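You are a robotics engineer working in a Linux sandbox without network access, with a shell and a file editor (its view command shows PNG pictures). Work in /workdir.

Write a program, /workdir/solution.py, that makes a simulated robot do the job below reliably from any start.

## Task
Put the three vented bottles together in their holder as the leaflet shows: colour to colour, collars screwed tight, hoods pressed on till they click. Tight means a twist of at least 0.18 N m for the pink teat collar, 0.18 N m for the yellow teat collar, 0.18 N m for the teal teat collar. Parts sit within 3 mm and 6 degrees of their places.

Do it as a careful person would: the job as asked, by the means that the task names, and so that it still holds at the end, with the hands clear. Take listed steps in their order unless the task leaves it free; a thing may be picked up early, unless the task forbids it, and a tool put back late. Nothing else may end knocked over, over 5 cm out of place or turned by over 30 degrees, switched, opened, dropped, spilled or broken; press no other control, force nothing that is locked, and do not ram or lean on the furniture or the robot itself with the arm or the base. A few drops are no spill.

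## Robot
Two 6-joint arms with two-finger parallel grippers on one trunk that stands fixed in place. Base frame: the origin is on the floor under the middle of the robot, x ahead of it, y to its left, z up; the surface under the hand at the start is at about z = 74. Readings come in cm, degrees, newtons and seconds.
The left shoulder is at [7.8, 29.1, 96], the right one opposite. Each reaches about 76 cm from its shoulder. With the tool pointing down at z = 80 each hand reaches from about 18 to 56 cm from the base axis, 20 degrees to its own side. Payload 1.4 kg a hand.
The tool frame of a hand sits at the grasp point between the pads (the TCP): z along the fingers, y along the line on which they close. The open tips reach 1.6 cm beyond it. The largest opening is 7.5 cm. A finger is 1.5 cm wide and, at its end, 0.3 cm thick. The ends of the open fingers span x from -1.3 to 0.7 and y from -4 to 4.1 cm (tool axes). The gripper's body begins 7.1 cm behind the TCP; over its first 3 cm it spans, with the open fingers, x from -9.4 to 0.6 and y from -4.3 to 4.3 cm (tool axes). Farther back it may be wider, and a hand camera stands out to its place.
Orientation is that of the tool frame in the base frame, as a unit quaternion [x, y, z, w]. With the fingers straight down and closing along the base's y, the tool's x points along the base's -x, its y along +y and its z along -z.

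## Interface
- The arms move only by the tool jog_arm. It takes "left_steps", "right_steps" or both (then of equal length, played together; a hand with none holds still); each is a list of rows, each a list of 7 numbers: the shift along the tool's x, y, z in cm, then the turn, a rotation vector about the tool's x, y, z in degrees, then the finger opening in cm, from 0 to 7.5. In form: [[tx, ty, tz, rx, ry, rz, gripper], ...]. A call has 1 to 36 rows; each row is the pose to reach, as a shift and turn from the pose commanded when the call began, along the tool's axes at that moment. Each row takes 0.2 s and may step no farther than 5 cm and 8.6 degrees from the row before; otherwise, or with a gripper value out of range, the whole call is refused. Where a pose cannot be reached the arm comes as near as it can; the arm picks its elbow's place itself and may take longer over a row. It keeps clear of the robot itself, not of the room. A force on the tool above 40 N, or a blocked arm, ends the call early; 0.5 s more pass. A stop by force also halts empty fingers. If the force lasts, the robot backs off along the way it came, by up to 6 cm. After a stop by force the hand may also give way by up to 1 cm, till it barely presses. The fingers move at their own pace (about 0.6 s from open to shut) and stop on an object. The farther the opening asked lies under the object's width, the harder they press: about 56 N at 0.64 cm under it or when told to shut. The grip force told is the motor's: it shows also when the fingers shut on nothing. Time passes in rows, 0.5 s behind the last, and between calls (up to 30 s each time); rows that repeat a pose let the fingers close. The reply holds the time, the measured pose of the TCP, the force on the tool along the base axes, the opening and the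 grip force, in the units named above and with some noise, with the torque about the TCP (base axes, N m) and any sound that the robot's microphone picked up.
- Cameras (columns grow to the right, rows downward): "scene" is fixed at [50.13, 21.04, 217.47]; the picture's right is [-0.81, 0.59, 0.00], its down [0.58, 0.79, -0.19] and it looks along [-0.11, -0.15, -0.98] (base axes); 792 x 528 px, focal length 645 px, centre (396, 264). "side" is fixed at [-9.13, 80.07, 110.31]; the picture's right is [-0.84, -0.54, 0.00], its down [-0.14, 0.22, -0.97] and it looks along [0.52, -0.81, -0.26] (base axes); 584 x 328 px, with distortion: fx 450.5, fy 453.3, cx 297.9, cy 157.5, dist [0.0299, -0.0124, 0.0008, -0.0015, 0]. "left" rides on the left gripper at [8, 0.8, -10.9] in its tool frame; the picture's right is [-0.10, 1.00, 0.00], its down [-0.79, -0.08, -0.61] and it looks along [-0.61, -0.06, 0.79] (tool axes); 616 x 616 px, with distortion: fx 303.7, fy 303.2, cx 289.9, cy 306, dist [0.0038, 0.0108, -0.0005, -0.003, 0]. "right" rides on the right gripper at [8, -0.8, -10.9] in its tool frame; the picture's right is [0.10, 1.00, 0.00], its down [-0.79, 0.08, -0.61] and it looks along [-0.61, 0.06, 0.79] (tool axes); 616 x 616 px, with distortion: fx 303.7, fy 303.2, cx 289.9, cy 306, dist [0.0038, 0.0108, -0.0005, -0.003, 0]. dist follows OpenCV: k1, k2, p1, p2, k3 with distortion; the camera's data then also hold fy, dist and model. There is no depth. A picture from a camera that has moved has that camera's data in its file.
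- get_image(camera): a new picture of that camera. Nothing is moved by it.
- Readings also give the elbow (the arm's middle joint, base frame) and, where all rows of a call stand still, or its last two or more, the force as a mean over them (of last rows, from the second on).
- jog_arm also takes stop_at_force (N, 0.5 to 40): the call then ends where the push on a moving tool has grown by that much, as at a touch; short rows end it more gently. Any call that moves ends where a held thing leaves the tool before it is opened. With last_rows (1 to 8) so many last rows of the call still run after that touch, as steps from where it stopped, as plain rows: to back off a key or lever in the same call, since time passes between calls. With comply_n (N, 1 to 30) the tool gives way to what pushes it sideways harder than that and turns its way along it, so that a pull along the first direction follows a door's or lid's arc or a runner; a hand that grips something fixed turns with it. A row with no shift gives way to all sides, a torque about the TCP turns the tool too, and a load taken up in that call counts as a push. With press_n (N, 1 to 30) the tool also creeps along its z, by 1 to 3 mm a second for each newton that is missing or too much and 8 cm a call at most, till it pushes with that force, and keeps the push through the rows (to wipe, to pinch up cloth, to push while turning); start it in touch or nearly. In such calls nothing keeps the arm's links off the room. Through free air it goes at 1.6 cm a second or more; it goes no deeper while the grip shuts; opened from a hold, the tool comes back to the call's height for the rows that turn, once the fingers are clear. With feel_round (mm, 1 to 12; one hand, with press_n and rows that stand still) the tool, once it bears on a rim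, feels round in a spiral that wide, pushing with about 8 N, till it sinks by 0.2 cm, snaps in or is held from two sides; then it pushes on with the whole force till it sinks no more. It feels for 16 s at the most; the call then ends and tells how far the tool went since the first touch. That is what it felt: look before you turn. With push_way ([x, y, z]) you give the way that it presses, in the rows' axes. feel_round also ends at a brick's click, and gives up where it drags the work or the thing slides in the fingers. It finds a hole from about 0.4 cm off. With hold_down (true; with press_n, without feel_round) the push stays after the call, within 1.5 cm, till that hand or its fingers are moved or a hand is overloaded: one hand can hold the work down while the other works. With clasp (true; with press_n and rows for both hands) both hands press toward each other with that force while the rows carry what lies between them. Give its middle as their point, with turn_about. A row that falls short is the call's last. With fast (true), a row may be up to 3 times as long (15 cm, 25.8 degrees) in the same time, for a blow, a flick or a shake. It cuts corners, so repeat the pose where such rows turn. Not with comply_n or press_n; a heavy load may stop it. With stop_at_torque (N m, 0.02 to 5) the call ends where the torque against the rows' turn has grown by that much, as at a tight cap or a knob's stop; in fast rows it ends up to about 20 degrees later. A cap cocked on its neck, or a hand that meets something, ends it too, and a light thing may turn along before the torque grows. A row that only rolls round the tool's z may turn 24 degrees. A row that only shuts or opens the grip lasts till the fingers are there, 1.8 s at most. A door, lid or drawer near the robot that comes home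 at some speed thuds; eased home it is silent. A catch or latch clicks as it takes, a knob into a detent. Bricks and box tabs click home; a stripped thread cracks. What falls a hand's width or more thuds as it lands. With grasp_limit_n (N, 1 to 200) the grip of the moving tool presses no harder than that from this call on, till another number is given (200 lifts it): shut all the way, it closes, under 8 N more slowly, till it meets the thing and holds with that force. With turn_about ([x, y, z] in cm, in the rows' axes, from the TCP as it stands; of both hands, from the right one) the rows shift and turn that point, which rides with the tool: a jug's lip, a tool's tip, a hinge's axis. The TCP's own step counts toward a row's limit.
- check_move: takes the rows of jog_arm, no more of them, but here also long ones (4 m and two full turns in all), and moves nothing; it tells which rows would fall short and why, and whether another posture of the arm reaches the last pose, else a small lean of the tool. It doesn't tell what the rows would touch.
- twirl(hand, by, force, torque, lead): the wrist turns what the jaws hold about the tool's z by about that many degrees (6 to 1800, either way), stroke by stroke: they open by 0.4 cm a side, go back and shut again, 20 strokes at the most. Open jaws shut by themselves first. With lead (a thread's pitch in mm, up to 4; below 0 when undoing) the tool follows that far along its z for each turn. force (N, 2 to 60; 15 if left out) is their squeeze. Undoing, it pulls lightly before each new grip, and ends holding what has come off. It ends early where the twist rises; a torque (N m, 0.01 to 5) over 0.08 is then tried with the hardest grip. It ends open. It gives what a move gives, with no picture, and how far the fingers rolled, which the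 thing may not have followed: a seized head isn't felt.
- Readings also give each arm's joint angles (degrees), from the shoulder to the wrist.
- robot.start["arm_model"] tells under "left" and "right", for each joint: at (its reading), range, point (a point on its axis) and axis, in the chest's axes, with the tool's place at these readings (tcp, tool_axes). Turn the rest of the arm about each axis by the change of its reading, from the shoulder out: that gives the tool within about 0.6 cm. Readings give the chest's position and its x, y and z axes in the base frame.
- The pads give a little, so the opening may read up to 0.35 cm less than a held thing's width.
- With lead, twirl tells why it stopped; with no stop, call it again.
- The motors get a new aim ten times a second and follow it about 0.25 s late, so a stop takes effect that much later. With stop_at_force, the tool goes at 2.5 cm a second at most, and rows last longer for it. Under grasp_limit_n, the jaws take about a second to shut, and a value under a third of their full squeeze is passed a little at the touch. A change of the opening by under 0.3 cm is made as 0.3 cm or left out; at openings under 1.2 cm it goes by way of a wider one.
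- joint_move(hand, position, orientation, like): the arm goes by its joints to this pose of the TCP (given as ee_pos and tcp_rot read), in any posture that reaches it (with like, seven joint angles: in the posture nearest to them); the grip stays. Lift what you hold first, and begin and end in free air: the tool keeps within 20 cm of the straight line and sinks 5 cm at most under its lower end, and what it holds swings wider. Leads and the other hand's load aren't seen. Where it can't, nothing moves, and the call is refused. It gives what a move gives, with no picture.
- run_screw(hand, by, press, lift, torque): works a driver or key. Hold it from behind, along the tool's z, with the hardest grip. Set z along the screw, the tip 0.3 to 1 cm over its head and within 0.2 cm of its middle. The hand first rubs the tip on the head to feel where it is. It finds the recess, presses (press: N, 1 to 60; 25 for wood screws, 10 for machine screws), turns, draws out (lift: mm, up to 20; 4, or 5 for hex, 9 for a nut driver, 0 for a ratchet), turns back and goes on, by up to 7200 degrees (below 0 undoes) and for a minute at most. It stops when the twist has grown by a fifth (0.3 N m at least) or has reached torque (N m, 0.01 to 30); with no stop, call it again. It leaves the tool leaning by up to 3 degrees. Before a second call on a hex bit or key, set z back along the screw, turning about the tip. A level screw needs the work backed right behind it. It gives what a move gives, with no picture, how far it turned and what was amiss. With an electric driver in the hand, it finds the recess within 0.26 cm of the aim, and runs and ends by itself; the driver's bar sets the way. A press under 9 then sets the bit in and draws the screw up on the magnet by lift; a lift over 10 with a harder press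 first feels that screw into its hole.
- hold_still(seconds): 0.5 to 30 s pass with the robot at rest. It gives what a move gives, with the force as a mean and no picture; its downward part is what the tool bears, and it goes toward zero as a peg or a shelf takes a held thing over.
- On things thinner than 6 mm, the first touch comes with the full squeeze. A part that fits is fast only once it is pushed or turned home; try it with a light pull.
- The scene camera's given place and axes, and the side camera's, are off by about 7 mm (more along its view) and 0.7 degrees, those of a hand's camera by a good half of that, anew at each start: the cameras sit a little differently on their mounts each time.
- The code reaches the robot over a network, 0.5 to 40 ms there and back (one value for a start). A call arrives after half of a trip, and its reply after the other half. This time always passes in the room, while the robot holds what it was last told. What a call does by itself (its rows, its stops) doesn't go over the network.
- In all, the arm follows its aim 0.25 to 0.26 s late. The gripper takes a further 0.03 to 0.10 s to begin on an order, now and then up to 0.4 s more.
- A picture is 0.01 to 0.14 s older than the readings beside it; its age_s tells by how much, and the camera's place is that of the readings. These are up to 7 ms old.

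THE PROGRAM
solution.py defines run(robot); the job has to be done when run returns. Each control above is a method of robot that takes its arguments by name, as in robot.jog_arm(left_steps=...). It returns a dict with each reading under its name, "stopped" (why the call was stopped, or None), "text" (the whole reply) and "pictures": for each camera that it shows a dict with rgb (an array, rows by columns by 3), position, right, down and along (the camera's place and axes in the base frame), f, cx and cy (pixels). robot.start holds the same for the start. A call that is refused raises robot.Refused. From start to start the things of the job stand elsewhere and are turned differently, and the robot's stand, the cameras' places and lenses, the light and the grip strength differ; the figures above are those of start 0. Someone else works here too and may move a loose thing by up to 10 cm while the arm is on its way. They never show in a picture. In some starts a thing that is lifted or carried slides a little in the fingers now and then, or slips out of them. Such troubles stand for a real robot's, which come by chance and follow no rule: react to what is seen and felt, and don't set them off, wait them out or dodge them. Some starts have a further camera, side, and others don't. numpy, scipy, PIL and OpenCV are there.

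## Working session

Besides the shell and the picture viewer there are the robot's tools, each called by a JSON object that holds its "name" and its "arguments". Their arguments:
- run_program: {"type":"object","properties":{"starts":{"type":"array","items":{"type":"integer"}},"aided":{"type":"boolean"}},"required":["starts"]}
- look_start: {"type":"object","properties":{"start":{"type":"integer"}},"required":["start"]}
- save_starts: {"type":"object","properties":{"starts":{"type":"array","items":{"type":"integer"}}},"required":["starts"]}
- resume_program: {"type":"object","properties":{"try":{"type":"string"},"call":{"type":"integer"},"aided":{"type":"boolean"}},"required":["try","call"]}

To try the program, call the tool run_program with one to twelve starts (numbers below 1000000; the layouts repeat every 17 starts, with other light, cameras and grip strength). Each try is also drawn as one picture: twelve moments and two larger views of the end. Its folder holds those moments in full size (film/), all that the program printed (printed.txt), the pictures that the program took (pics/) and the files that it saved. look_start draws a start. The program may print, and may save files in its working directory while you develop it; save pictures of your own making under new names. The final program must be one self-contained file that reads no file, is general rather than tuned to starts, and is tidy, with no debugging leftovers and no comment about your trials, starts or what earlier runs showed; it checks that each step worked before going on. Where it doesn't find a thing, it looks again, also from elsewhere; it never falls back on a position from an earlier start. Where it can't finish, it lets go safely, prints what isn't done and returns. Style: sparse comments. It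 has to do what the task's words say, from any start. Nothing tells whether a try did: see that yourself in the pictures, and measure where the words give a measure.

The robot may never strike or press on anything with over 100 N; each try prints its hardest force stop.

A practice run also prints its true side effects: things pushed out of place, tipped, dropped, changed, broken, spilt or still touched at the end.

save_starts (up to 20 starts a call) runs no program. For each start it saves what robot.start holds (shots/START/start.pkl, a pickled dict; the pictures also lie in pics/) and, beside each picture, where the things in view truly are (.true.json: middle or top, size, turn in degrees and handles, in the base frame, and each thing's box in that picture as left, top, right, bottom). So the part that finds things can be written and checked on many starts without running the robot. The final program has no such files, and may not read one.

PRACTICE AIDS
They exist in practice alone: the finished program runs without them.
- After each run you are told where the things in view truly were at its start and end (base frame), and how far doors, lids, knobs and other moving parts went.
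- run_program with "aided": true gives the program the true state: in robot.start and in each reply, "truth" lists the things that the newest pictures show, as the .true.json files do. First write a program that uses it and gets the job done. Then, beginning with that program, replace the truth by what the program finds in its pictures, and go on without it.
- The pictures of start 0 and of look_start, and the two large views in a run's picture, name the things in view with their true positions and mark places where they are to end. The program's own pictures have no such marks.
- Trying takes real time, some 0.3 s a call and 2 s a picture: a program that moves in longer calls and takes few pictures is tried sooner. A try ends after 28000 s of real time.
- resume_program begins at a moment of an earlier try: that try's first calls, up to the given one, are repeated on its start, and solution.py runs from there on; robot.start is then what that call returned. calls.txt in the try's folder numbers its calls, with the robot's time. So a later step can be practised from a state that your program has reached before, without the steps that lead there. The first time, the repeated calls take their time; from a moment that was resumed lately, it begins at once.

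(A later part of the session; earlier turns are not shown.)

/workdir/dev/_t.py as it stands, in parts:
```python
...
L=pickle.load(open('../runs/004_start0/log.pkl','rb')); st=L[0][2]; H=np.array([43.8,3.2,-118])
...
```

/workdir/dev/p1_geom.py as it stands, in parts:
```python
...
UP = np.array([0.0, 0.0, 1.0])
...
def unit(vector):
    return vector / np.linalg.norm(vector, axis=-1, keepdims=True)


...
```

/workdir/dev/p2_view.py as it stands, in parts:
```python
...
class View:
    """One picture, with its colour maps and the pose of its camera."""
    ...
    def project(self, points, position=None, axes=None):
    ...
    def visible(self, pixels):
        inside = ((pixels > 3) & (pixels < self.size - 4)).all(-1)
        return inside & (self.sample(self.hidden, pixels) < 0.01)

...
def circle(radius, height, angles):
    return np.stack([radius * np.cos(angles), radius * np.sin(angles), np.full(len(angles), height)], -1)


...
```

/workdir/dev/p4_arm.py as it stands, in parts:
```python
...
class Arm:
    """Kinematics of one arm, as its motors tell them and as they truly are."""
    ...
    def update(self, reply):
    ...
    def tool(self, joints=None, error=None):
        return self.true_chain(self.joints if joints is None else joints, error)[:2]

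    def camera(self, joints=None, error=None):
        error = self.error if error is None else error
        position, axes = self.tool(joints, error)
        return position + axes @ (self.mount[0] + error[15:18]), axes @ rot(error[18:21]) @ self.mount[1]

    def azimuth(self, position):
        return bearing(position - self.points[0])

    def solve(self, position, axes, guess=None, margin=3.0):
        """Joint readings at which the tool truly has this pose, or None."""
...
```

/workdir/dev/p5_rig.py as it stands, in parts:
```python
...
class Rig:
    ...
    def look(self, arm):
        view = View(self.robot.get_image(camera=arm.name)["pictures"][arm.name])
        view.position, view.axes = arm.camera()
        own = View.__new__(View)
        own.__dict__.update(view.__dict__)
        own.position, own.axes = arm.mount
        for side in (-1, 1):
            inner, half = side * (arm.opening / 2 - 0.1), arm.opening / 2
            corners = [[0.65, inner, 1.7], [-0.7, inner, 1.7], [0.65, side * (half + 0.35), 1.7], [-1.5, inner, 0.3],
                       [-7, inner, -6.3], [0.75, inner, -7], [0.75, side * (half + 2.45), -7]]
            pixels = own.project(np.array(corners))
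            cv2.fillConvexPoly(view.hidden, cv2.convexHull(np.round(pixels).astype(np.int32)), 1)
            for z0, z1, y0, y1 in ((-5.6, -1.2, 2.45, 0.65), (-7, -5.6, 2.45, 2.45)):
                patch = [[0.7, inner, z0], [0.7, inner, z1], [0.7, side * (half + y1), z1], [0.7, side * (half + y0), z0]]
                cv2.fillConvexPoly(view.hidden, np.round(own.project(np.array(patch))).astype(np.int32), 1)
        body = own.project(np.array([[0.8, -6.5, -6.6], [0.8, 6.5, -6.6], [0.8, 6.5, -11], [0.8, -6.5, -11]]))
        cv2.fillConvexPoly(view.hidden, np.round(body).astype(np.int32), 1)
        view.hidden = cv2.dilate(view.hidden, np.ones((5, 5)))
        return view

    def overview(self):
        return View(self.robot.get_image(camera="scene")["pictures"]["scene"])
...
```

View /workdir/view/a.png

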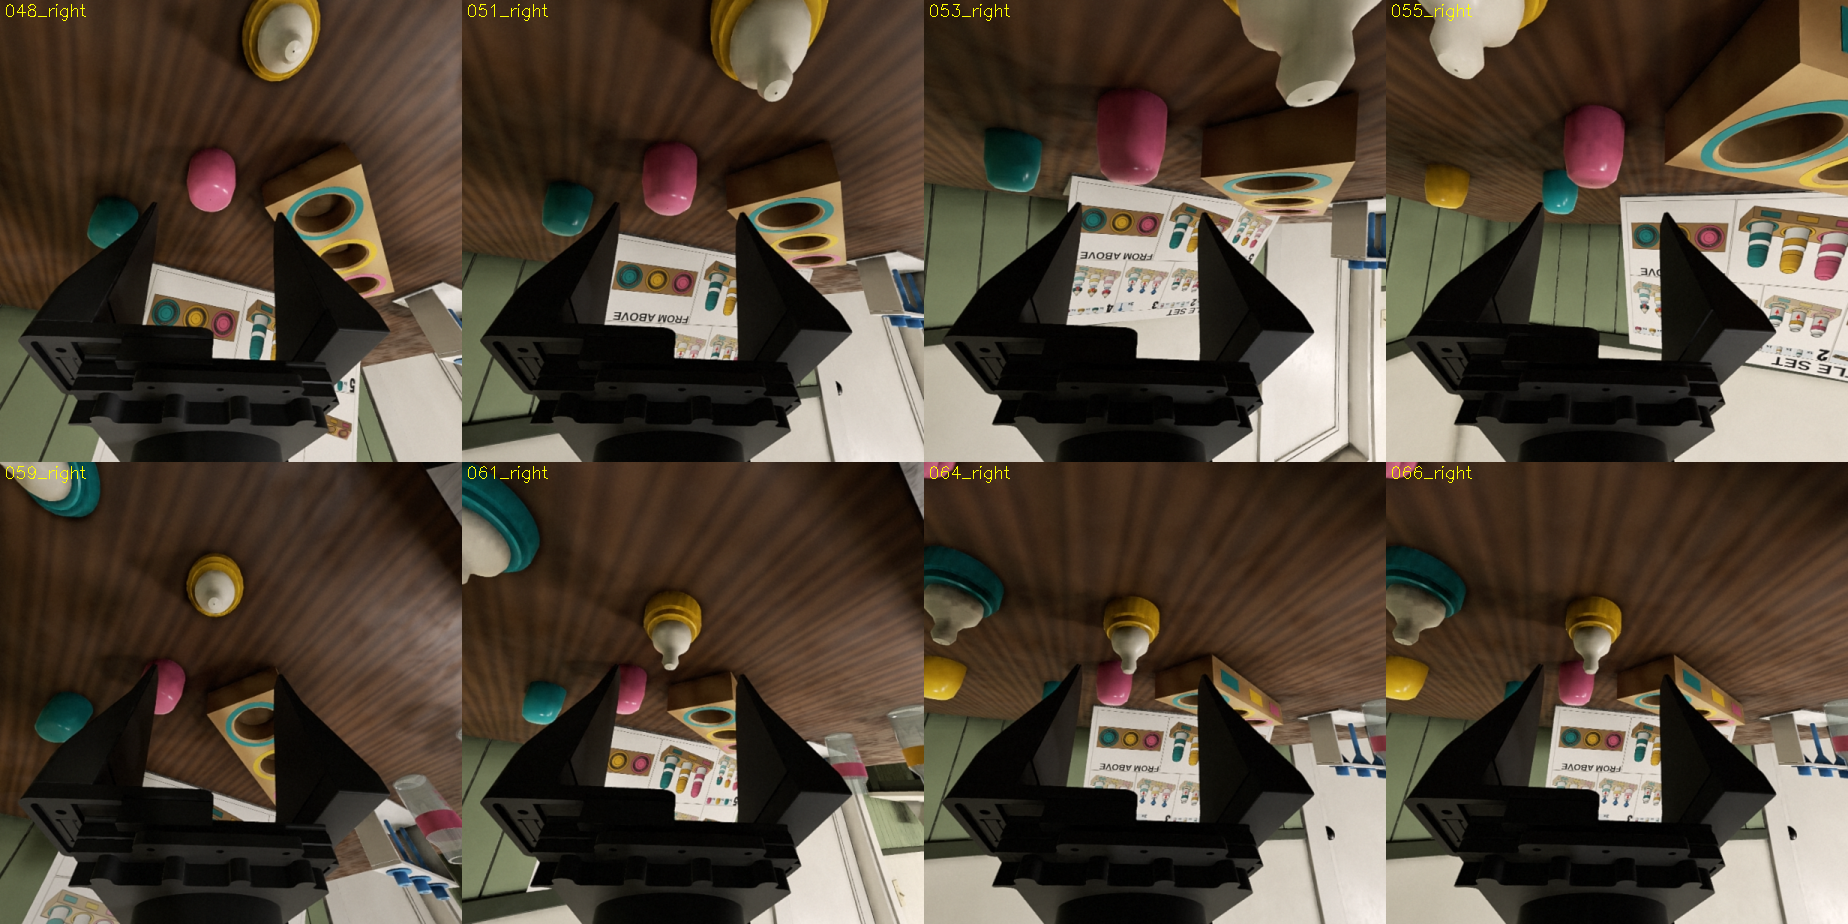

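View /workdir/view/b.png

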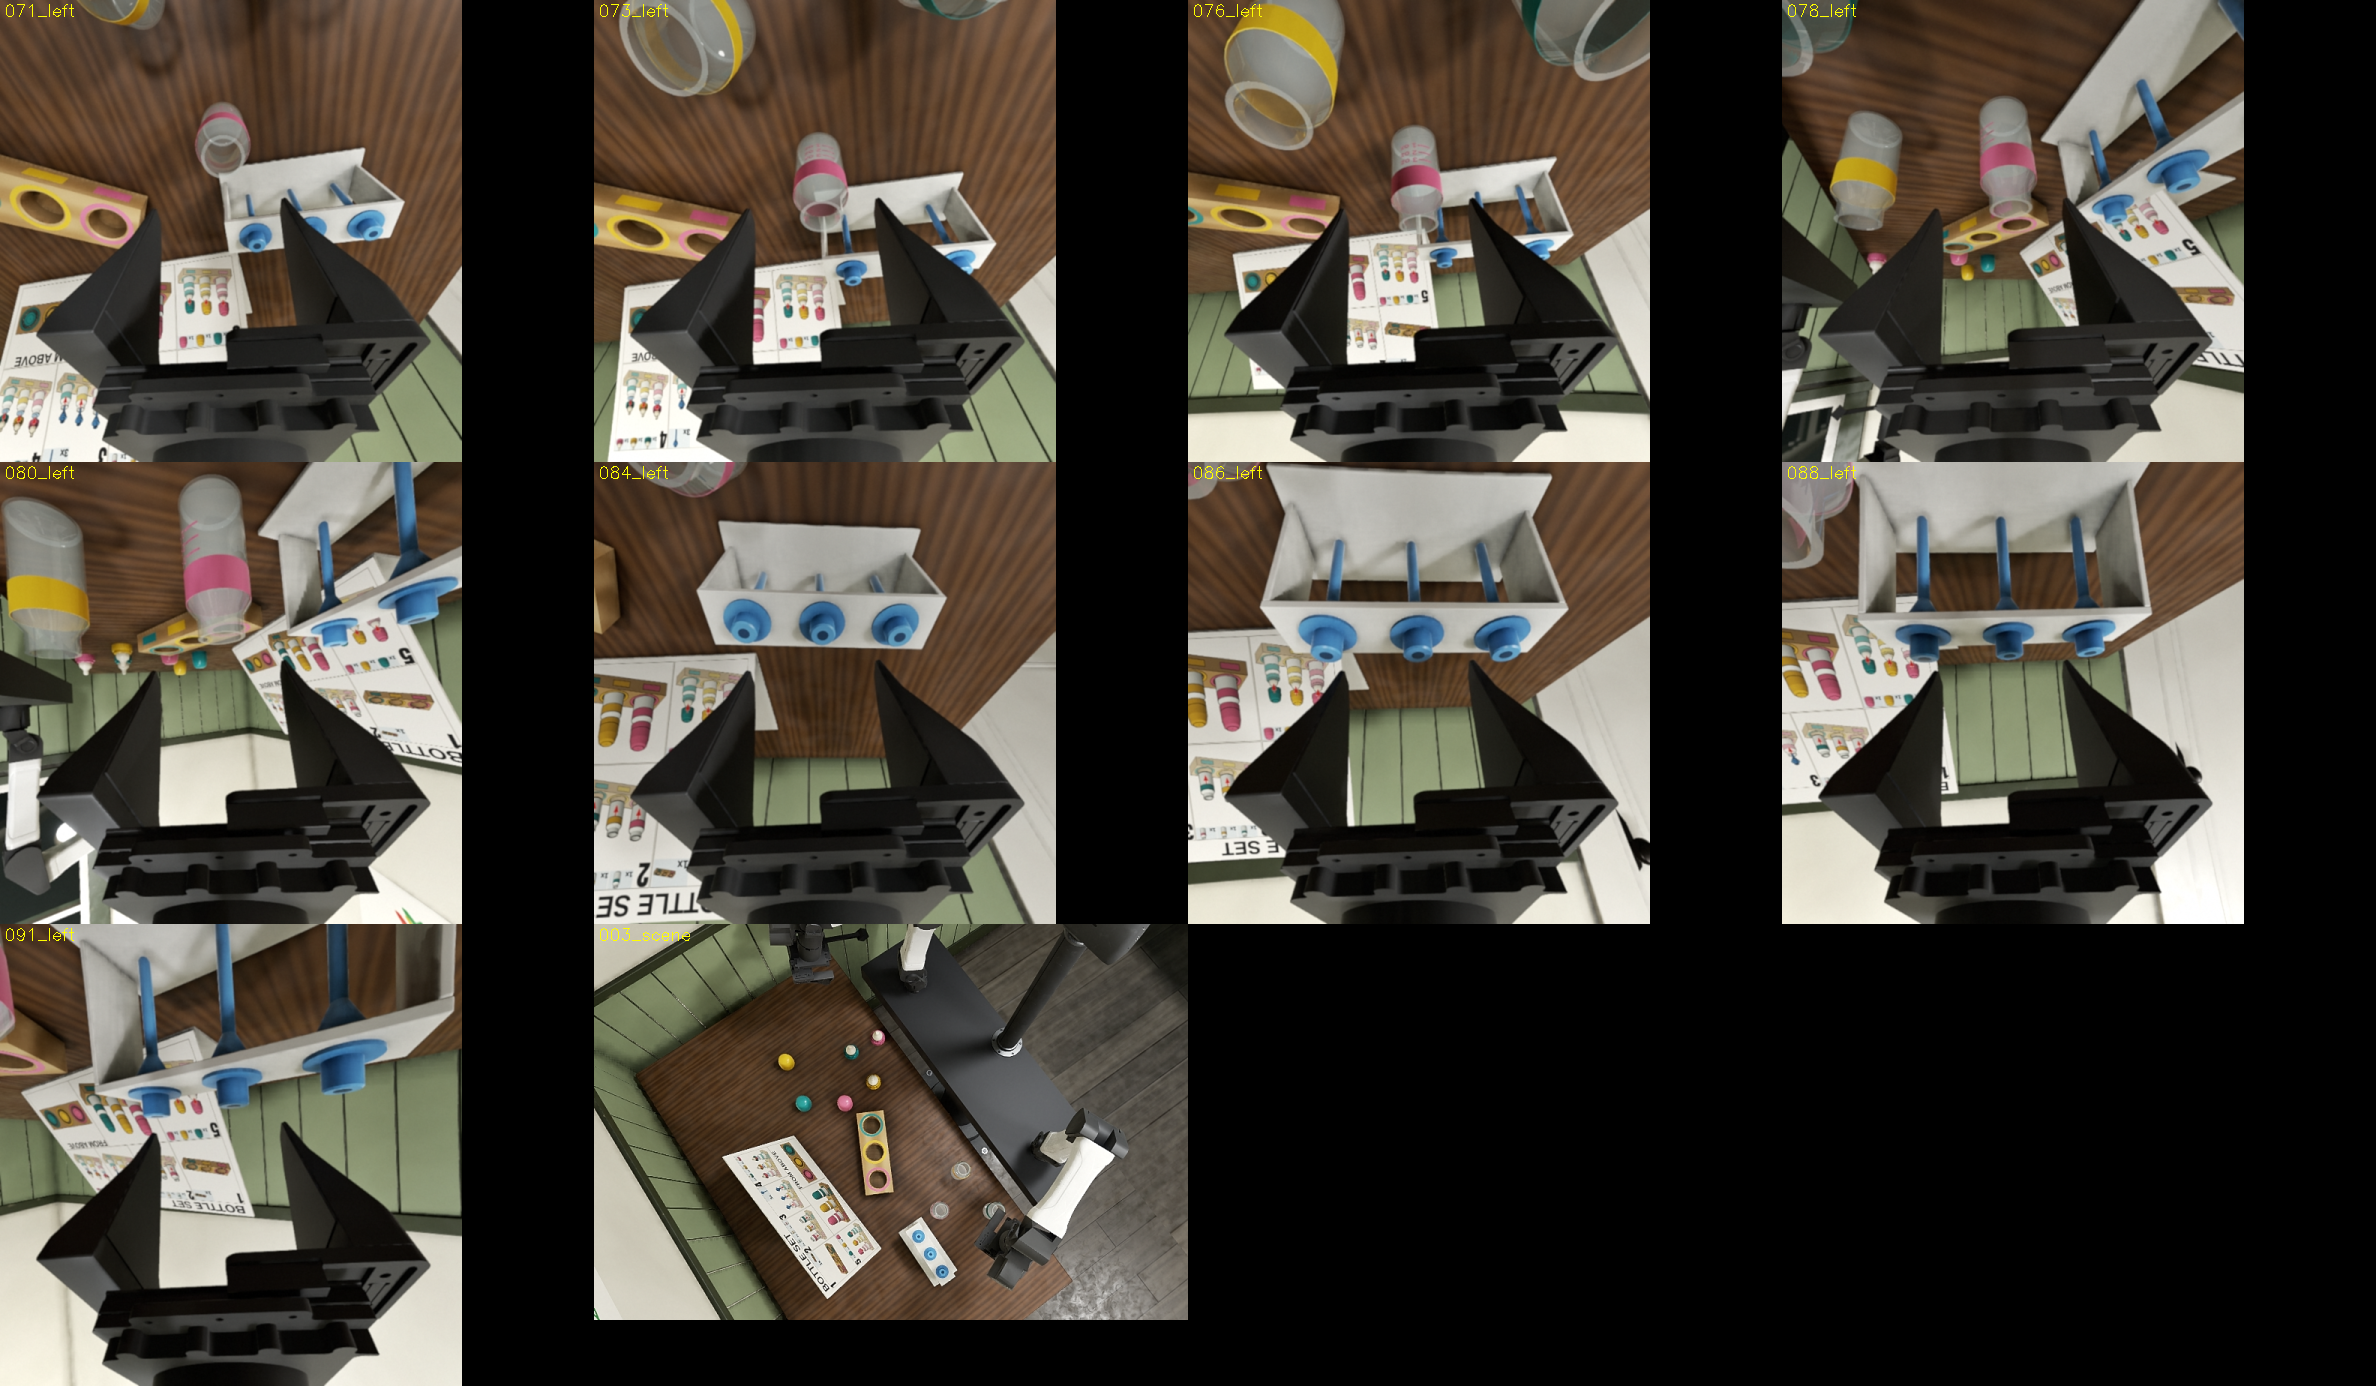

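```bash
cd /workdir/dev; cat > load.py <<'EOF'
import glob,pickle,sys,os
for f in sorted(glob.glob('/workdir/dev/p[0-9]_*.py')): exec(compile(open(f).read(),f,'exec'))
np.set_printoptions(precision=2, suppress=True, linewidth=220)
def note(*a): print(*a)
class Run:
    def __init__(s,d):
        s.d=d if '/' in d else glob.glob(f'/workdir/runs/{d}_*')[0]; s.L=pickle.load(open(s.d+'/log.pkl','rb')); s.log=s.L['log']; s.start=s.L['start']
        s.files=sorted(f for f in glob.glob(s.d+'/pics/*.png') if not os.path.basename(f).startswith('000'))
        s.idx=[i for i,l in enumerate(s.log) if l[0]=='get_image']
        s.arms={n:Arm(n,s.start) for n in ('left','right')}
        s.by={int(os.path.basename(f)[:3]):(f,i) for f,i in zip(s.files,s.idx)}
    def truth(s,n=None):
        T={t['name']:t for t in s.start.get('truth',[])}
        for l in s.log[:(s.by[n][1]+1 if n else 0)]:
            T.update({t['name']:t for t in l[2].get('truth',[])})
        return T
    def view(s,n,final=True):
        f,i=s.by[n]; name,kw,r,st=s.log[i]; cam=kw['camera']
        pic=dict(r['pictures'][cam]); pic['rgb']=cv2.imread(f)[...,::-1]
        if cam in s.arms:
            a=s.arms[cam]; k=s.log[-1][3][cam] if final else st[cam]
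            a.joints=st[cam]['joints']; a.error=k['error']; a.mount=k['mount']; a.opening=st[cam]['opening']
            v=View(pic); a.mark(v); v.arm=a; v.tool=a.tool()
        else: v=View(pic)
        v.raw=pic['rgb']
        return v
def draw(v,items,centre=None,half=80,S=5):
    im=cv2.resize(np.ascontiguousarray(v.raw[...,::-1]),None,fx=S,fy=S,interpolation=cv2.INTER_CUBIC)
    im=(255*(im/255.)**0.7).astype(np.uint8)
    for px,col in items:
        for p in px: cv2.circle(im,tuple(np.round((p+.5)*S-.5).astype(int).clip(-9999,9999).tolist()),1,col,-1)
    if centre is not None:
        im=np.pad(im,((half*S,)*2,(half*S,)*2,(0,0))); c=np.round(centre*S).astype(int).clip(0,[im.shape[1]-2*half*S,im.shape[0]-2*half*S])
        im=im[c[1]:c[1]+2*half*S,c[0]:c[0]+2*half*S]
    return im
def sheet(ims,cols,out='/workdir/view/a.png'):
    H=max(i.shape[0] for i in ims);W=max(i.shape[1] for i in ims)
    ims=[np.pad(i,((0,H-i.shape[0]),(0,W-i.shape[1]),(0,0))) for i in ims]
    while len(ims)%cols: ims.append(ims[0]*0)
    cv2.imwrite(out,np.vstack([np.hstack(ims[i:i+cols]) for i in range(0,len(ims),cols)]))
EOF
python3 - <<'EOF'
import re
s=open('p5_rig.py').read()
a=s.index("        view.position, view.axes = arm.camera()\n        own"); b=s.index("        return view\n\n    def overview")
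s=s[:a]+"        arm.mark(view)\n"+s[b:]
open('p5_rig.py','w').write(s)
s=open('p4_arm.py').read()
s=s.replace('''    def azimuth(self, position):''','''    def mark(self, view):
        """Gives a picture of this hand its true pose, and masks what the gripper hides."""
        half, shapes = self.opening / 2, [[[0.8, -6.5, -6.6], [0.8, 6.5, -6.6], [0.8, 6.5, -11], [0.8, -6.5, -11]]]
        for side in (-1, 1):
            tip = [[0.65, -0.1, 1.7], [-0.7, -0.1, 1.7], [0.65, 0.35, 1.7], [-1.5, -0.1, 0.3]]
            for shape in (tip + [[-2.5, -0.1, -1.2], [0.7, 0.65, -1.2]],
                          [[0.7, 0.65, -1.2], [-1.5, -0.1, 0.3], [-7, -0.1, -6.3], [0.75, -0.1, -7],
                           [0.75, 2.45, -7], [0.7, 2.45, -5.6]]):
                shapes.append((np.array(shape) + [0, half, 0]) * [1, side, 1])
        for shape in shapes:
            pixels = view.project(np.array(shape), *self.mount)
            cv2.fillConvexPoly(view.hidden, cv2.convexHull(np.round(pixels).astype(np.int32)), 1)
        view.hidden = cv2.dilate(view.hidden, np.ones((5, 5)))
        view.position, view.axes = self.camera()

    def azimuth(self, position):''')
open('p4_arm.py','w').write(s)
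EOF
cat > t2.py <<'EOF'
exec(open('load.py').read())
r=Run('006'); T=r.truth()
for k,t in T.items(): print(k,{a:b for a,b in t.items() if a not in('name','box')})
ims=[]
for n in (48,53,78):
    v=r.view(n); im=draw(v,[],S=1); im[v.hidden>0,2]=120; ims.append(im)
sheet(ims,3)
EOF
python3 t2.py
```

```text
bottle holder {'centre': [43.8, 3.2, 75.8], 'size': [24.0, 8.0, 3.7], 'yaw': -118.0, 'tilt': 0, 'foot_top_z': [74.0, 77.7]}
pink vented bottle {'centre': [38.4, 27.5, 79.2], 'size': [4.8, 4.8, 10.4], 'yaw': -104.0, 'tilt': 0, 'foot_top_z': [74.0, 84.4]}
vent tube {'centre': [47.5, 29.5, 80.2], 'size': [3.4, 3.4, 10.1], 'yaw': -91.0, 'tilt': 0, 'foot_top_z': [75.2, 85.3]}
yellow vented bottle {'centre': [26.8, 21.9, 79.2], 'size': [4.8, 4.8, 10.4], 'yaw': -70.0, 'tilt': 0, 'foot_top_z': [74.0, 84.4]}
teal vented bottle {'centre': [25.9, 36.5, 79.2], 'size': [4.8, 4.8, 10.4], 'yaw': -63.0, 'tilt': 0, 'foot_top_z': [74.0, 84.4]}
pink teat collar {'centre': [22.6, -25.9, 76.6], 'size': [4.5, 4.5, 5.2], 'yaw': -4.0, 'tilt': 0, 'foot_top_z': [74.0, 79.2]}
pink bottle hood {'centre': [42.6, -14.4, 76.3], 'size': [4.5, 4.5, 4.6], 'yaw': -16.0, 'tilt': 0, 'foot_top_z': [74.0, 78.6]}
yellow teat collar {'centre': [31.8, -15.1, 76.6], 'size': [4.5, 4.5, 5.2], 'yaw': 30.0, 'tilt': 0, 'foot_top_z': [74.0, 79.2]}
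yellow bottle hood {'centre': [50.1, -35.3, 76.3], 'size': [4.5, 4.5, 4.6], 'yaw': -37.0, 'tilt': 0, 'foot_top_z': [74.0, 78.6]}
teal teat collar {'centre': [31.9, -26.9, 76.6], 'size': [4.5, 4.5, 5.2], 'yaw': -22.0, 'tilt': 0, 'foot_top_z': [74.0, 79.2]}
teal bottle hood {'centre': [52.9, -21.4, 76.3], 'size': [4.5, 4.5, 4.6], 'yaw': 18.0, 'tilt': 0, 'foot_top_z': [74.0, 78.6]}
drying stand {'centre': [47.6, 35.0, 78.8], 'size': [18.0, 8.0, 9.7], 'yaw': -91.0, 'tilt': 0, 'foot_top_z': [74.0, 83.7]}
leaflet {'centre': [68.9, 6.5, 87.3], 'size': [42.0, 19.3, 26.5], 'yaw': -86.0, 'tilt': 0, 'foot_top_z': [74.0, 100.5]}
```

View /workdir/view/a.png

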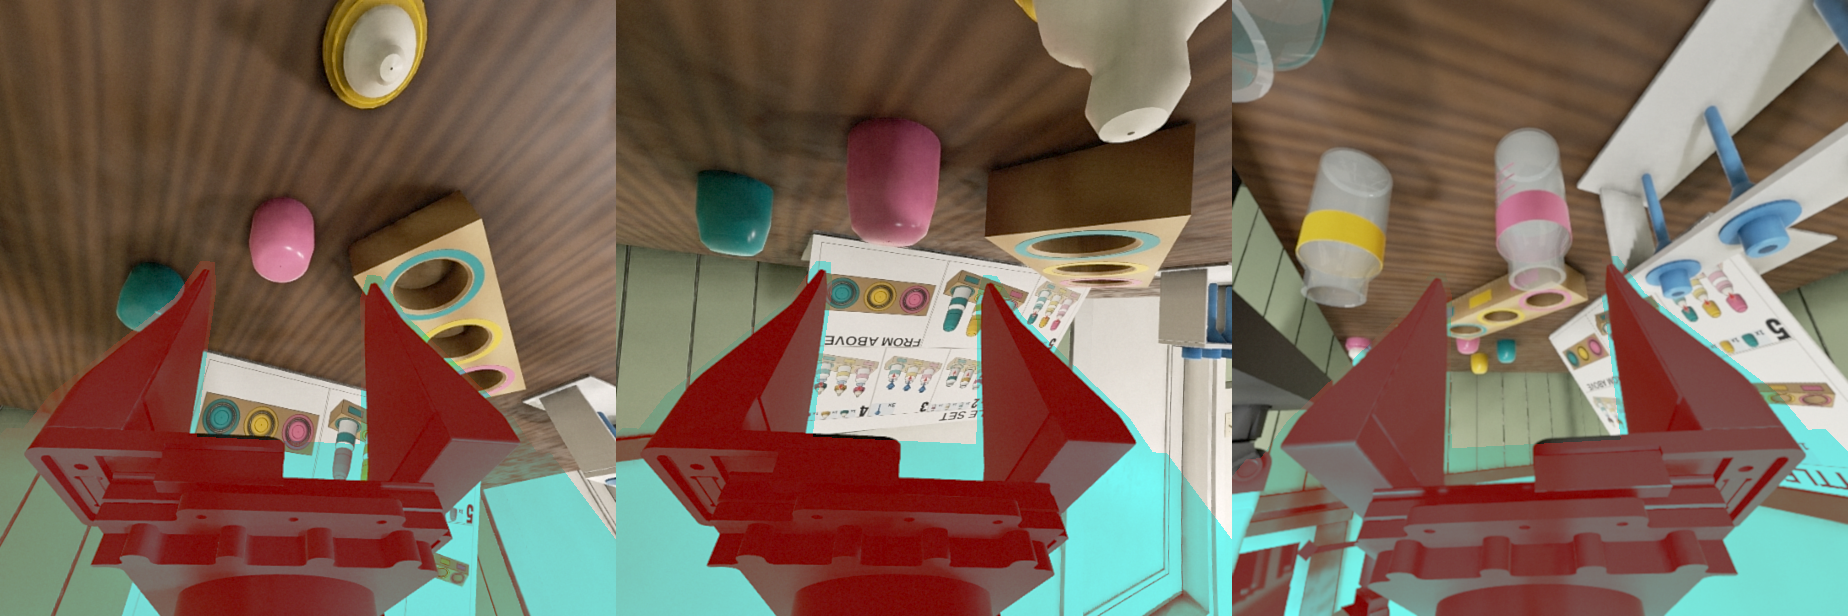

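```bash
cd /workdir/dev; sed -i 's/\[\[\[0.8, -6.5, -6.6\], \[0.8, 6.5, -6.6\]/[[[0.8, -6.5, -6.3], [0.8, 6.5, -6.3]/' p4_arm.py; cat > t2.py <<'EOF'
exec(open('load.py').read())
r=Run('006'); T=r.truth()
A=np.radians(np.arange(0,360,6))
def over(ns,c,prof,half,S=5):
    ims=[]
    for n in ns:
        v=r.view(n); c=np.array(c,float)
        ims.append(draw(v,[(v.project(circle(a,b,A)+c),(0,255,0) if i%2 else (255,255,0)) for i,(a,b) in enumerate(prof)],v.project(c+[0,0,np.mean([p[1] for p in prof])]),half,S))
    return ims
ims=over((48,51,53,55),[42.6,-14.4,74],[(2.25,0),(2.0,3.3),(1.3,4.6)],75,3)
ims+=over((59,61,64,51),[31.8,-15.1,74],[(2.25,0),(2.25,1.2),(2.0,1.7),(1.5,2.2),(.35,5.2)],75,3)
sheet(ims,4)
EOF
python3 t2.py
```

```text
(no output)
```

View /workdir/view/a.png

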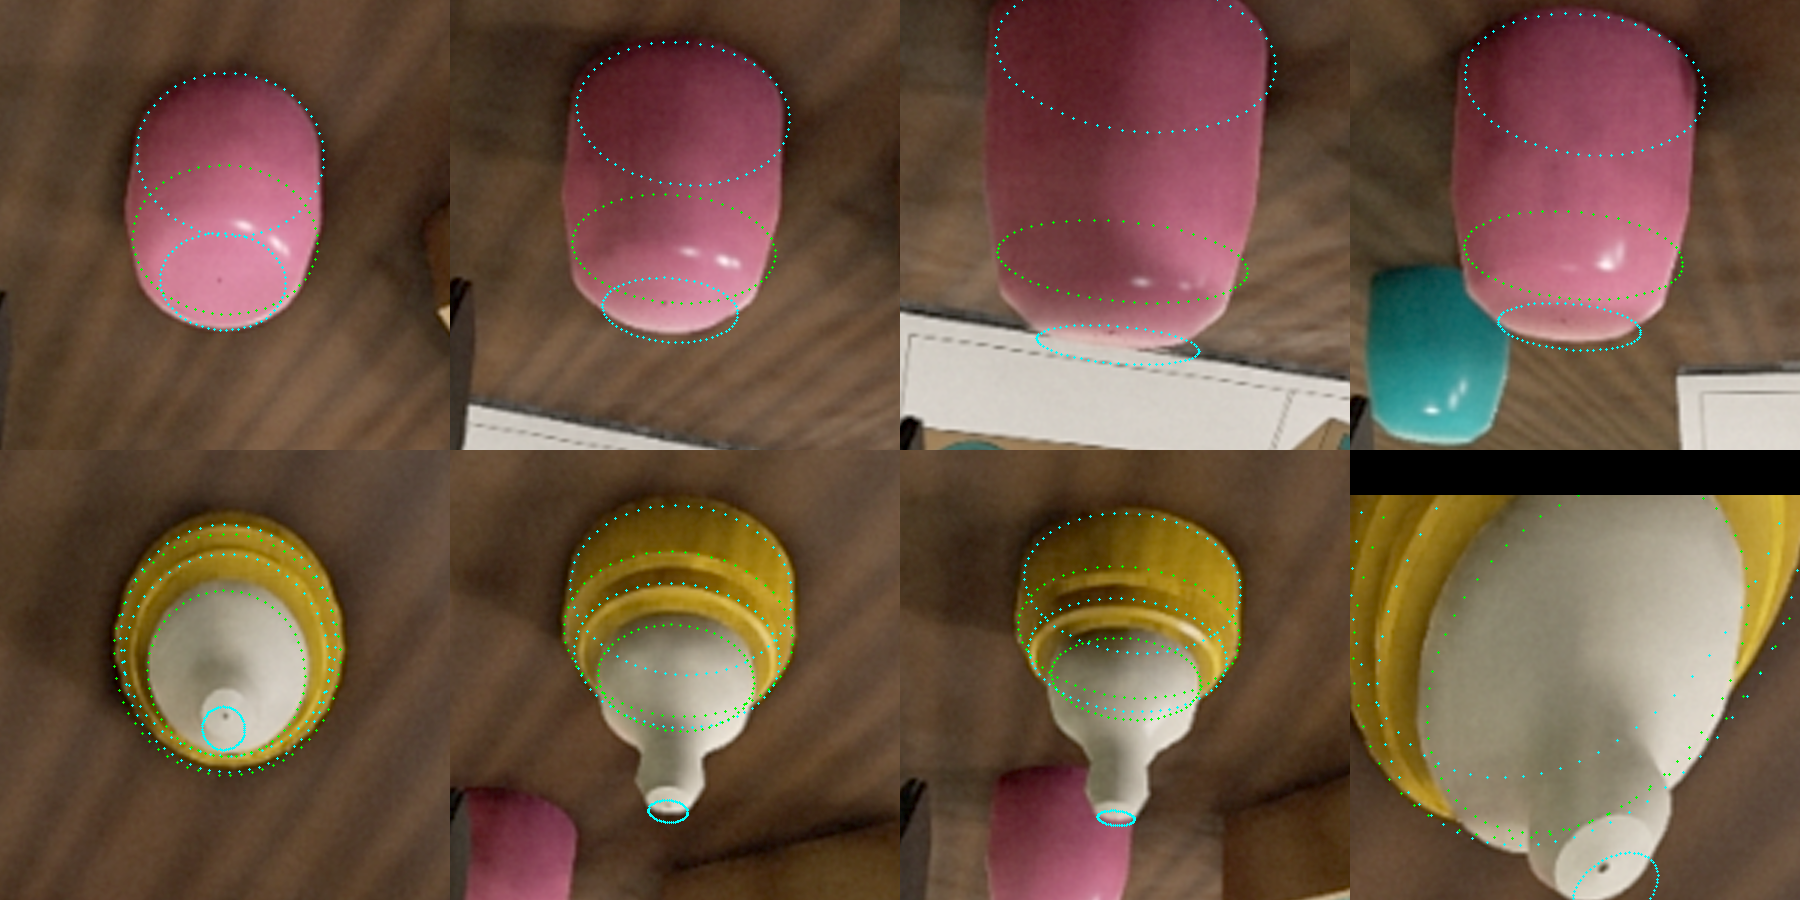

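```bash
cd /workdir/dev; cat > t2.py <<'EOF'
exec(open('load.py').read())
r=Run('006'); T=r.truth()
A=np.radians(np.arange(0,360,6))
def over(ns,c,prof,half,S=5):
    ims=[]
    for n in ns:
        v=r.view(n); c=np.array(c,float)
        ims.append(draw(v,[(v.project(circle(a,b,A)+c),(0,255,0) if i%2 else (255,255,0)) for i,(a,b) in enumerate(prof)],v.project(c+[0,0,np.mean([p[1] for p in prof])]),half,S))
    return ims
ims=over((71,73,78),[38.4,27.5,74],[(2.2,0),(2.4,5.8),(2.4,7.8),(1.8,10.4)],95,3)
ims+=over((80,),[38.4,27.5,74],[(2.2,0),(2.4,5.8),(2.4,7.8),(1.8,10.4)],125,2)
ims+=over((84,86,88,91),[47.6,35.0,75.2],[(.3,0),(.3,7),(1.7,8.5),(1.7,8.8),(.9,10.1)],95,3)
sheet(ims,4)
EOF
python3 t2.py
```

```text
(no output)
```

View /workdir/view/a.png

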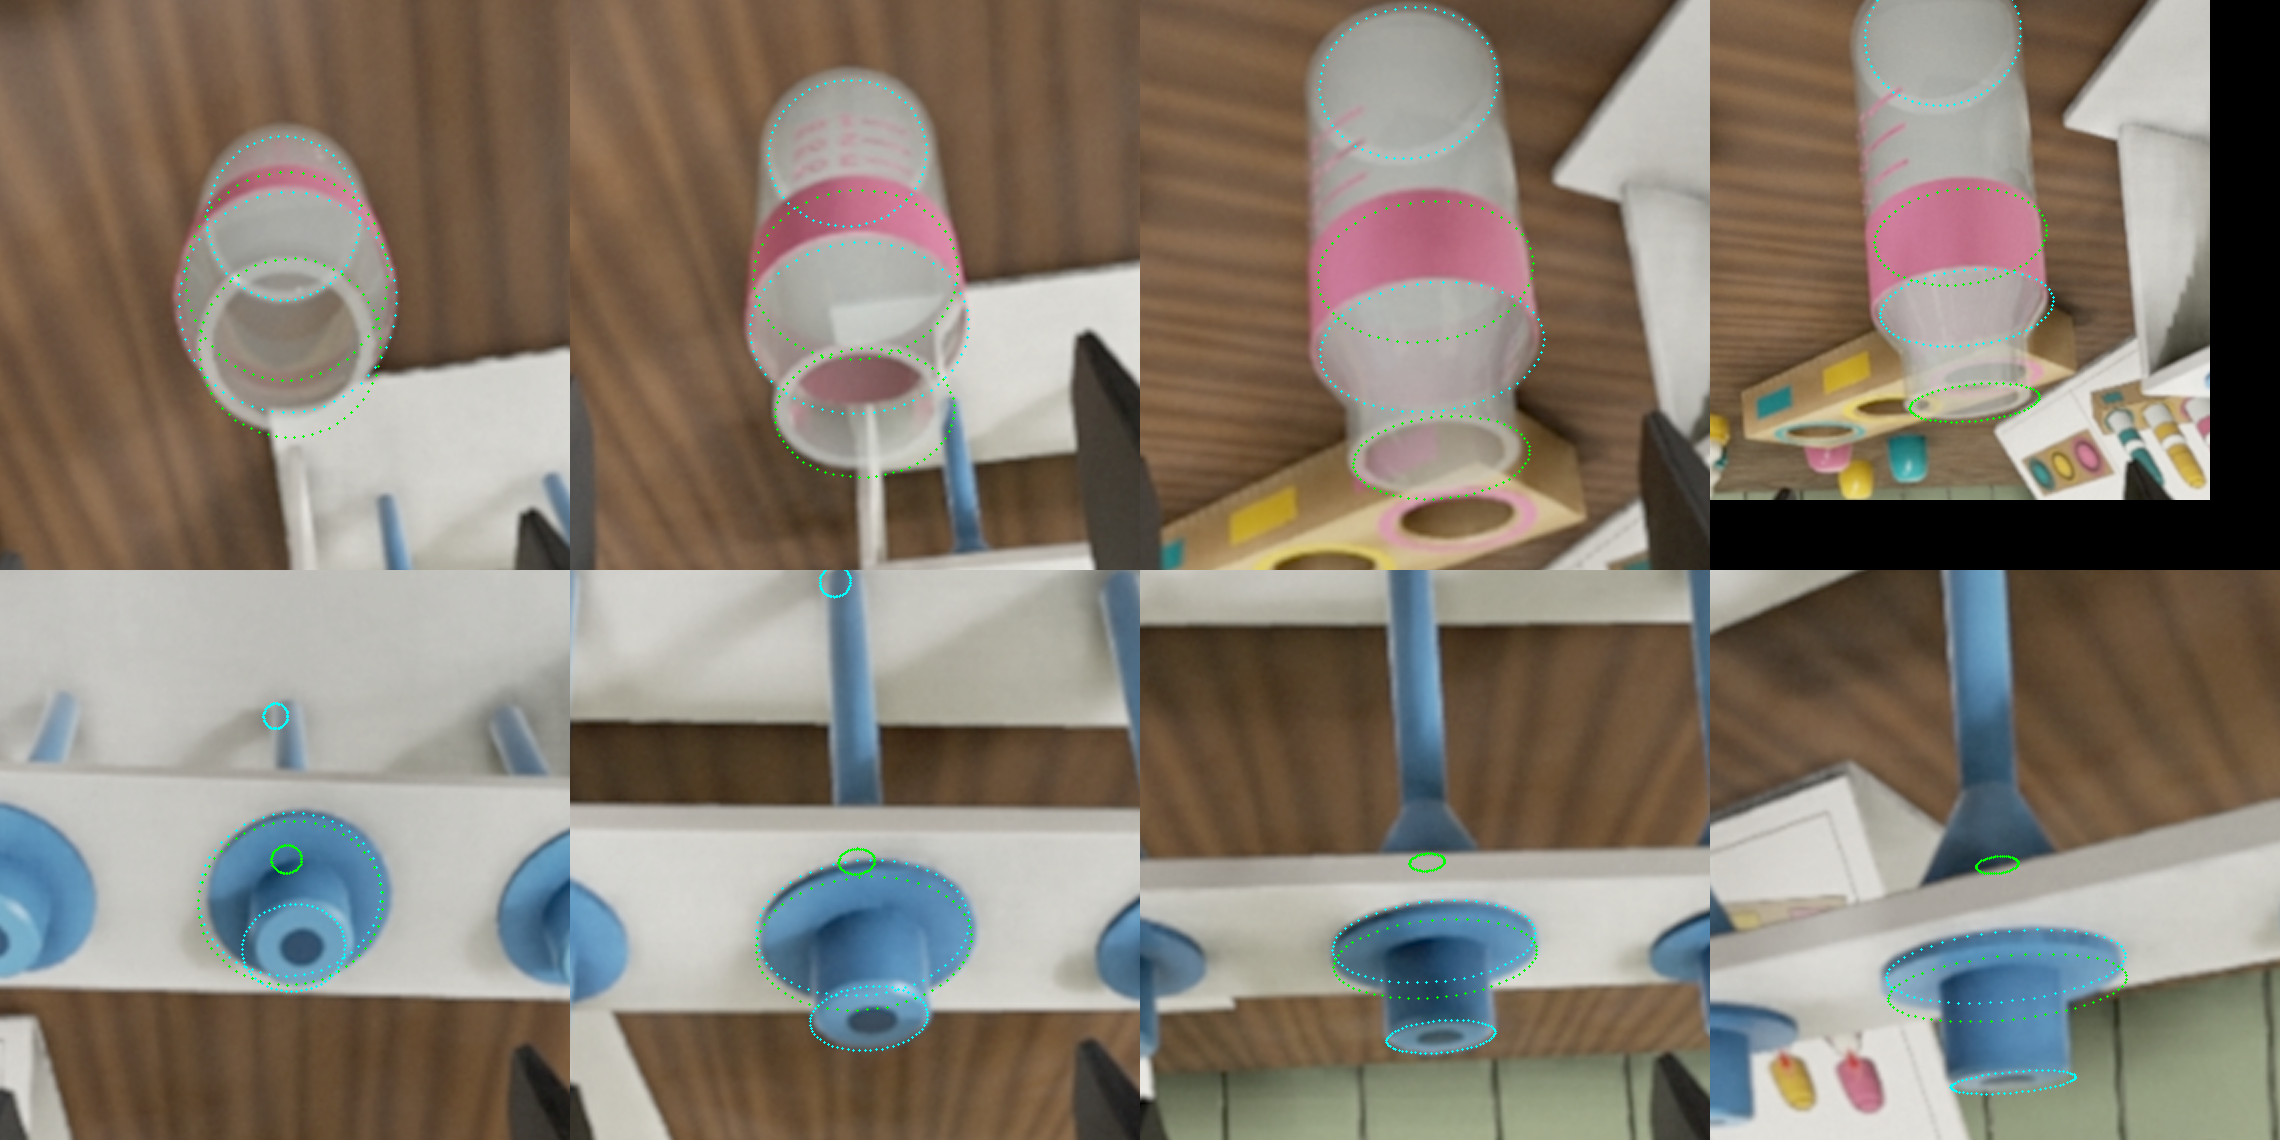

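```bash
cd /workdir/dev; cat > p6_parts.py <<'EOF'


# ---------------------------------------------------------------- the parts

# Profiles as (radius, height, colour from here on); "own" stands for the part's own colour.
PROFILES = {
    "bottle": [(0, 0, "pale"), (2.15, 0, "pale"), (2.38, 0.3, "pale"), (2.38, 5.6, "own"), (2.38, 7.7, "pale"),
               (2.38, 7.9, "pale"), (1.7, 9.0, "pale"), (1.7, 10.4, "pale"), (0, 10.4, "pale")],
    "vent": [(0, 0, "own"), (0.35, 0, "own"), (0.35, 6.0, "own"), (1.2, 7.6, "own"), (1.2, 8.5, "own"), (1.7, 8.5, "own"),
             (1.7, 8.7, "own"), (0.9, 8.7, "own"), (0.9, 10.1, "own"), (0, 10.1, "own")],
    "collar": [(0, 0, "own"), (2.25, 0, "own"), (2.25, 1.4, "own"), (1.9, 1.5, "own"), (1.9, 2.0, "own"), (1.5, 2.0, "pale"),
               (1.45, 2.8, "pale"), (1.1, 3.4, "pale"), (0.5, 4.0, "pale"), (0.6, 4.7, "pale"), (0.35, 5.2, "pale"), (0, 5.2, "pale")],
    "hood": [(0, 0, "own"), (2.25, 0, "own"), (2.15, 2.2, "own"), (1.85, 3.8, "own"), (1.2, 4.6, "own"), (0, 4.6, "own")],
}


def contour(profile, colour, eye, gap=0.15):
    """The edges that a turned part shows to an eye, in the part's frame, in the form fit_outline takes."""
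    shape = np.array([corner[:2] for corner in profile], float)
    paints = [colour if corner[2] == "own" else corner[2] for corner in profile]
    steps = np.diff(shape, axis=0)
    normals = unit(steps[:, ::-1] * [1, -1])
    distance, towards = np.hypot(*eye[:2]) + 1e-6, np.arctan2(eye[1], eye[0])
    lift = normals[:, 0] * shape[:-1, 0] + normals[:, 1] * (shape[:-1, 1] - eye[2])
    spans = np.arccos(np.clip(lift / np.maximum(normals[:, 0] * distance, 1e-9), -1, 1))
    edges = []

    def add(radius, height, angles, tangent, normal, paint):
        radial = circle(1, 0, towards + angles)
        around = circle(1, 0, towards + angles + np.pi / 2)
        points = radial * np.reshape(radius, (-1, 1)) + np.reshape(height, (-1, 1)) * UP
        along = around if tangent is None else radial * tangent[0] + UP * tangent[1]
        edges.append((points, along, radial * normal[0] + UP * normal[1], paint))

    def arc(k, first, last, normal, paint):
        count = int((last - first) * shape[k, 0] / gap)
        if count:
            angles = first + (last - first) * (np.arange(count) + 0.5) / count
            add(*shape[k], np.r_[angles, -angles], None, normal, paint)

    for k, (step, normal, span) in enumerate(zip(steps, normals, spans)):
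        count = int(np.linalg.norm(step) / gap)
        if 0 < span < np.pi and count:
            run = np.tile(shape[k] + (np.arange(count)[:, None] + 0.5) / count * step, (2, 1))
            add(*run.T, np.repeat([span, -span], count), step, normal, paints[k])
        if k:
            if steps[k - 1, 0] * step[1] - steps[k - 1, 1] * step[0] > 0:
                paint = paints[k] if span > spans[k - 1] else paints[k - 1]
                arc(k, *sorted(spans[k - 1:k + 1]), normal + normals[k - 1], paint)
            if paints[k] != paints[k - 1]:
                arc(k, 0, min(spans[k - 1:k + 1]), -step if paints[k] == colour else steps[k - 1], colour)
    outline = []
    for paint in set(paints):
        group = [edge[:3] for edge in edges if edge[3] == paint]
        if group:
            points, tangents, outward = map(np.concatenate, zip(*group))
            rays = points[:, None] + unit(eye - points)[:, None] * np.arange(0.2, 7, 0.2)[:, None]
            inside = np.hypot(rays[..., 0], rays[..., 1]) < np.interp(rays[..., 2], shape[:, 1], shape[:, 0]) - 0.04
            clear = ~inside.any(1)
            if clear.any():
                outline.append((points[clear], tangents[clear], outward[clear], paint))
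    return outline
EOF
cat > pfit.py <<'EOF'
exec(open('load.py').read())
r=Run('006')
def pfit(kind,colour,items,make,p0,half,S=3,zmin=-1):
    views=[r.view(n) for n,_ in items]; C=[np.array(c,float) for _,c in items]
    p=np.array(p0,float); off=np.zeros((len(views),3))
    for reach in (6,4,3,2,2,2):
        data=[]
        for v,c,o in zip(views,C,off):
            E=[]
            for pts,tan,out,col in contour(make(p),colour,v.position-c-o,0.08):
                px=v.project(pts+c+o); al=v.project(pts+c+o+.01*tan)-px; n=unit(al[:,::-1]*[1,-1]); n*=np.sign(((v.project(pts+c+o+.01*out)-px)*n).sum(1))[:,None]
                d,s=v.edges(px,n,col,reach); t=px+d[:,None]*n; ok=(s>3)&v.visible(t)&(pts[:,2]>zmin)
                E.append((col,t[ok],n[ok]))
            data.append(E)
        def res(x):
            R=[]; q=x[:len(p)]; O=x[len(p):].reshape(-1,3)
            for v,c,o,E in zip(views,C,O,data):
                M={col:v.project(pts+c+o) for pts,_,_,col in contour(make(q),colour,v.position-c-o,0.02)}
                for col,t,n in E:
                    if not len(t): continue
                    j=np.linalg.norm(t[:,None]-M[col][None],axis=2).argmin(1); R.append(((M[col][j]-t)*n).sum(1))
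            return np.r_[np.concatenate(R),(q-p0)/.25,(O/[.1,.1,.05]).ravel()]
        x=np.r_[p,off.ravel()]
        for it in range(3):
            f=res(x); J=np.stack([(res(x+.02*e)-res(x-.02*e))/.04 for e in np.eye(len(x))],1); w=1/(1+(f/max(.6,reach/4))**2); w[-len(x):]=1
            x=x-np.linalg.solve(J.T@(J*w[:,None]),J.T@(w*f))
        p=x[:len(p)]; off=x[len(p):].reshape(-1,3)
    print(kind,p,'med',np.median(np.abs(f))); print(off)
    return [draw(v,[(v.project(pts+c+o),(0,255,0)) for pts,*_ in contour(make(p),colour,v.position-c-o)],v.project(c+[0,0,make(p)[-1][1]*(.5 if zmin<0 else .7)]),half,S) for v,c,o in zip(views,C,off)]
o,w='own','pale'
ims=pfit('hood','pink',[(n,[42.6,-14.4,74]) for n in (48,51,53,55)],lambda p:[(0,0,o),(p[0],0,o),(p[1],p[2],o),(p[3],p[4],o),(p[5],p[6],o),(0,p[6],o)],[2.25,2.15,2.2,1.85,3.8,1.2,4.6],75)
ims+=pfit('collar','yellow',[(n,[31.8,-15.1,74]) for n in (59,61,64,48)],lambda p:[(0,0,o),(p[0],0,o),(p[0],p[1],o),(p[2],p[1]+.1,o),(p[2],p[3],o),(p[4],p[3],w),(p[5],p[6],w),(p[7],p[8],w),(p[9],p[10],w),(p[11],p[12],w),(p[13],p[14],w),(0,p[14],w)],[2.25,1.4,1.9,2,1.5,1.45,2.8,1.1,3.4,.5,4,.6,4.7,.35,5.2],75)
sheet(ims,4)
ims=pfit('bottle','pink',[(n,[38.4,27.5,74]) for n in (71,73,78,80)],lambda p:[(0,0,w),(p[0],0,w),(p[1],.3,w),(p[1],p[2],o),(p[1],p[3],w),(p[1],p[4],w),(p[5],p[6],w),(p[5],p[7],w),(0,p[7],w)],[2.15,2.38,5.6,7.7,7.9,1.7,9,10.4],95)
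ims+=pfit('vent','blue',[(n,[47.6,35,75.2]) for n in (84,86,88,91)],lambda p:[(0,0,o),(.35,0,o),(.35,6,o),(1.2,7.6,o),(1.2,p[0],o),(p[1],p[0],o),(p[1],p[2],o),(p[3],p[2],o),(p[3],p[4],o),(0,p[4],o)],[8.5,1.7,8.7,.9,10.1],95,zmin=8.3)
sheet(ims,4,'/workdir/view/b.png')
EOF
time python3 pfit.py
```

```text
hood [2.21 2.17 2.35 1.79 4.06 1.32 4.48] med 0.11016131915384086
[[ 0.02 -0.08 -0.01]
 [-0.09 -0.18 -0.03]
 [-0.12 -0.19 -0.12]
 [-0.17 -0.09 -0.01]]
collar [2.23 1.32 1.96 2.   1.43 1.49 2.56 1.34 3.13 0.52 3.98 0.61 4.73 0.41 5.12] med 0.15636962104541247
[[-0.21 -0.09  0.  ]
 [-0.18 -0.1  -0.02]
 [-0.18 -0.08  0.02]
 [ 0.01 -0.14 -0.04]]
bottle [ 2.41  2.43  5.42  7.65  7.76  1.77  8.74 10.26] med 0.28958092427734466
[[-0.06 -0.03  0.03]
 [-0.09 -0.02 -0.03]
 [-0.09 -0.15 -0.02]
 [-0.12 -0.24 -0.02]]
vent [ 8.47  1.71  8.65  0.9  10.02] med 0.18208850414115724
[[-0.01  0.16 -0.04]
 [-0.    0.07  0.02]
 [-0.02 -0.    0.04]
 [-0.03 -0.06 -0.01]]
real	3m18.625s
user	3m12.990s
sys	0m7.091s
```

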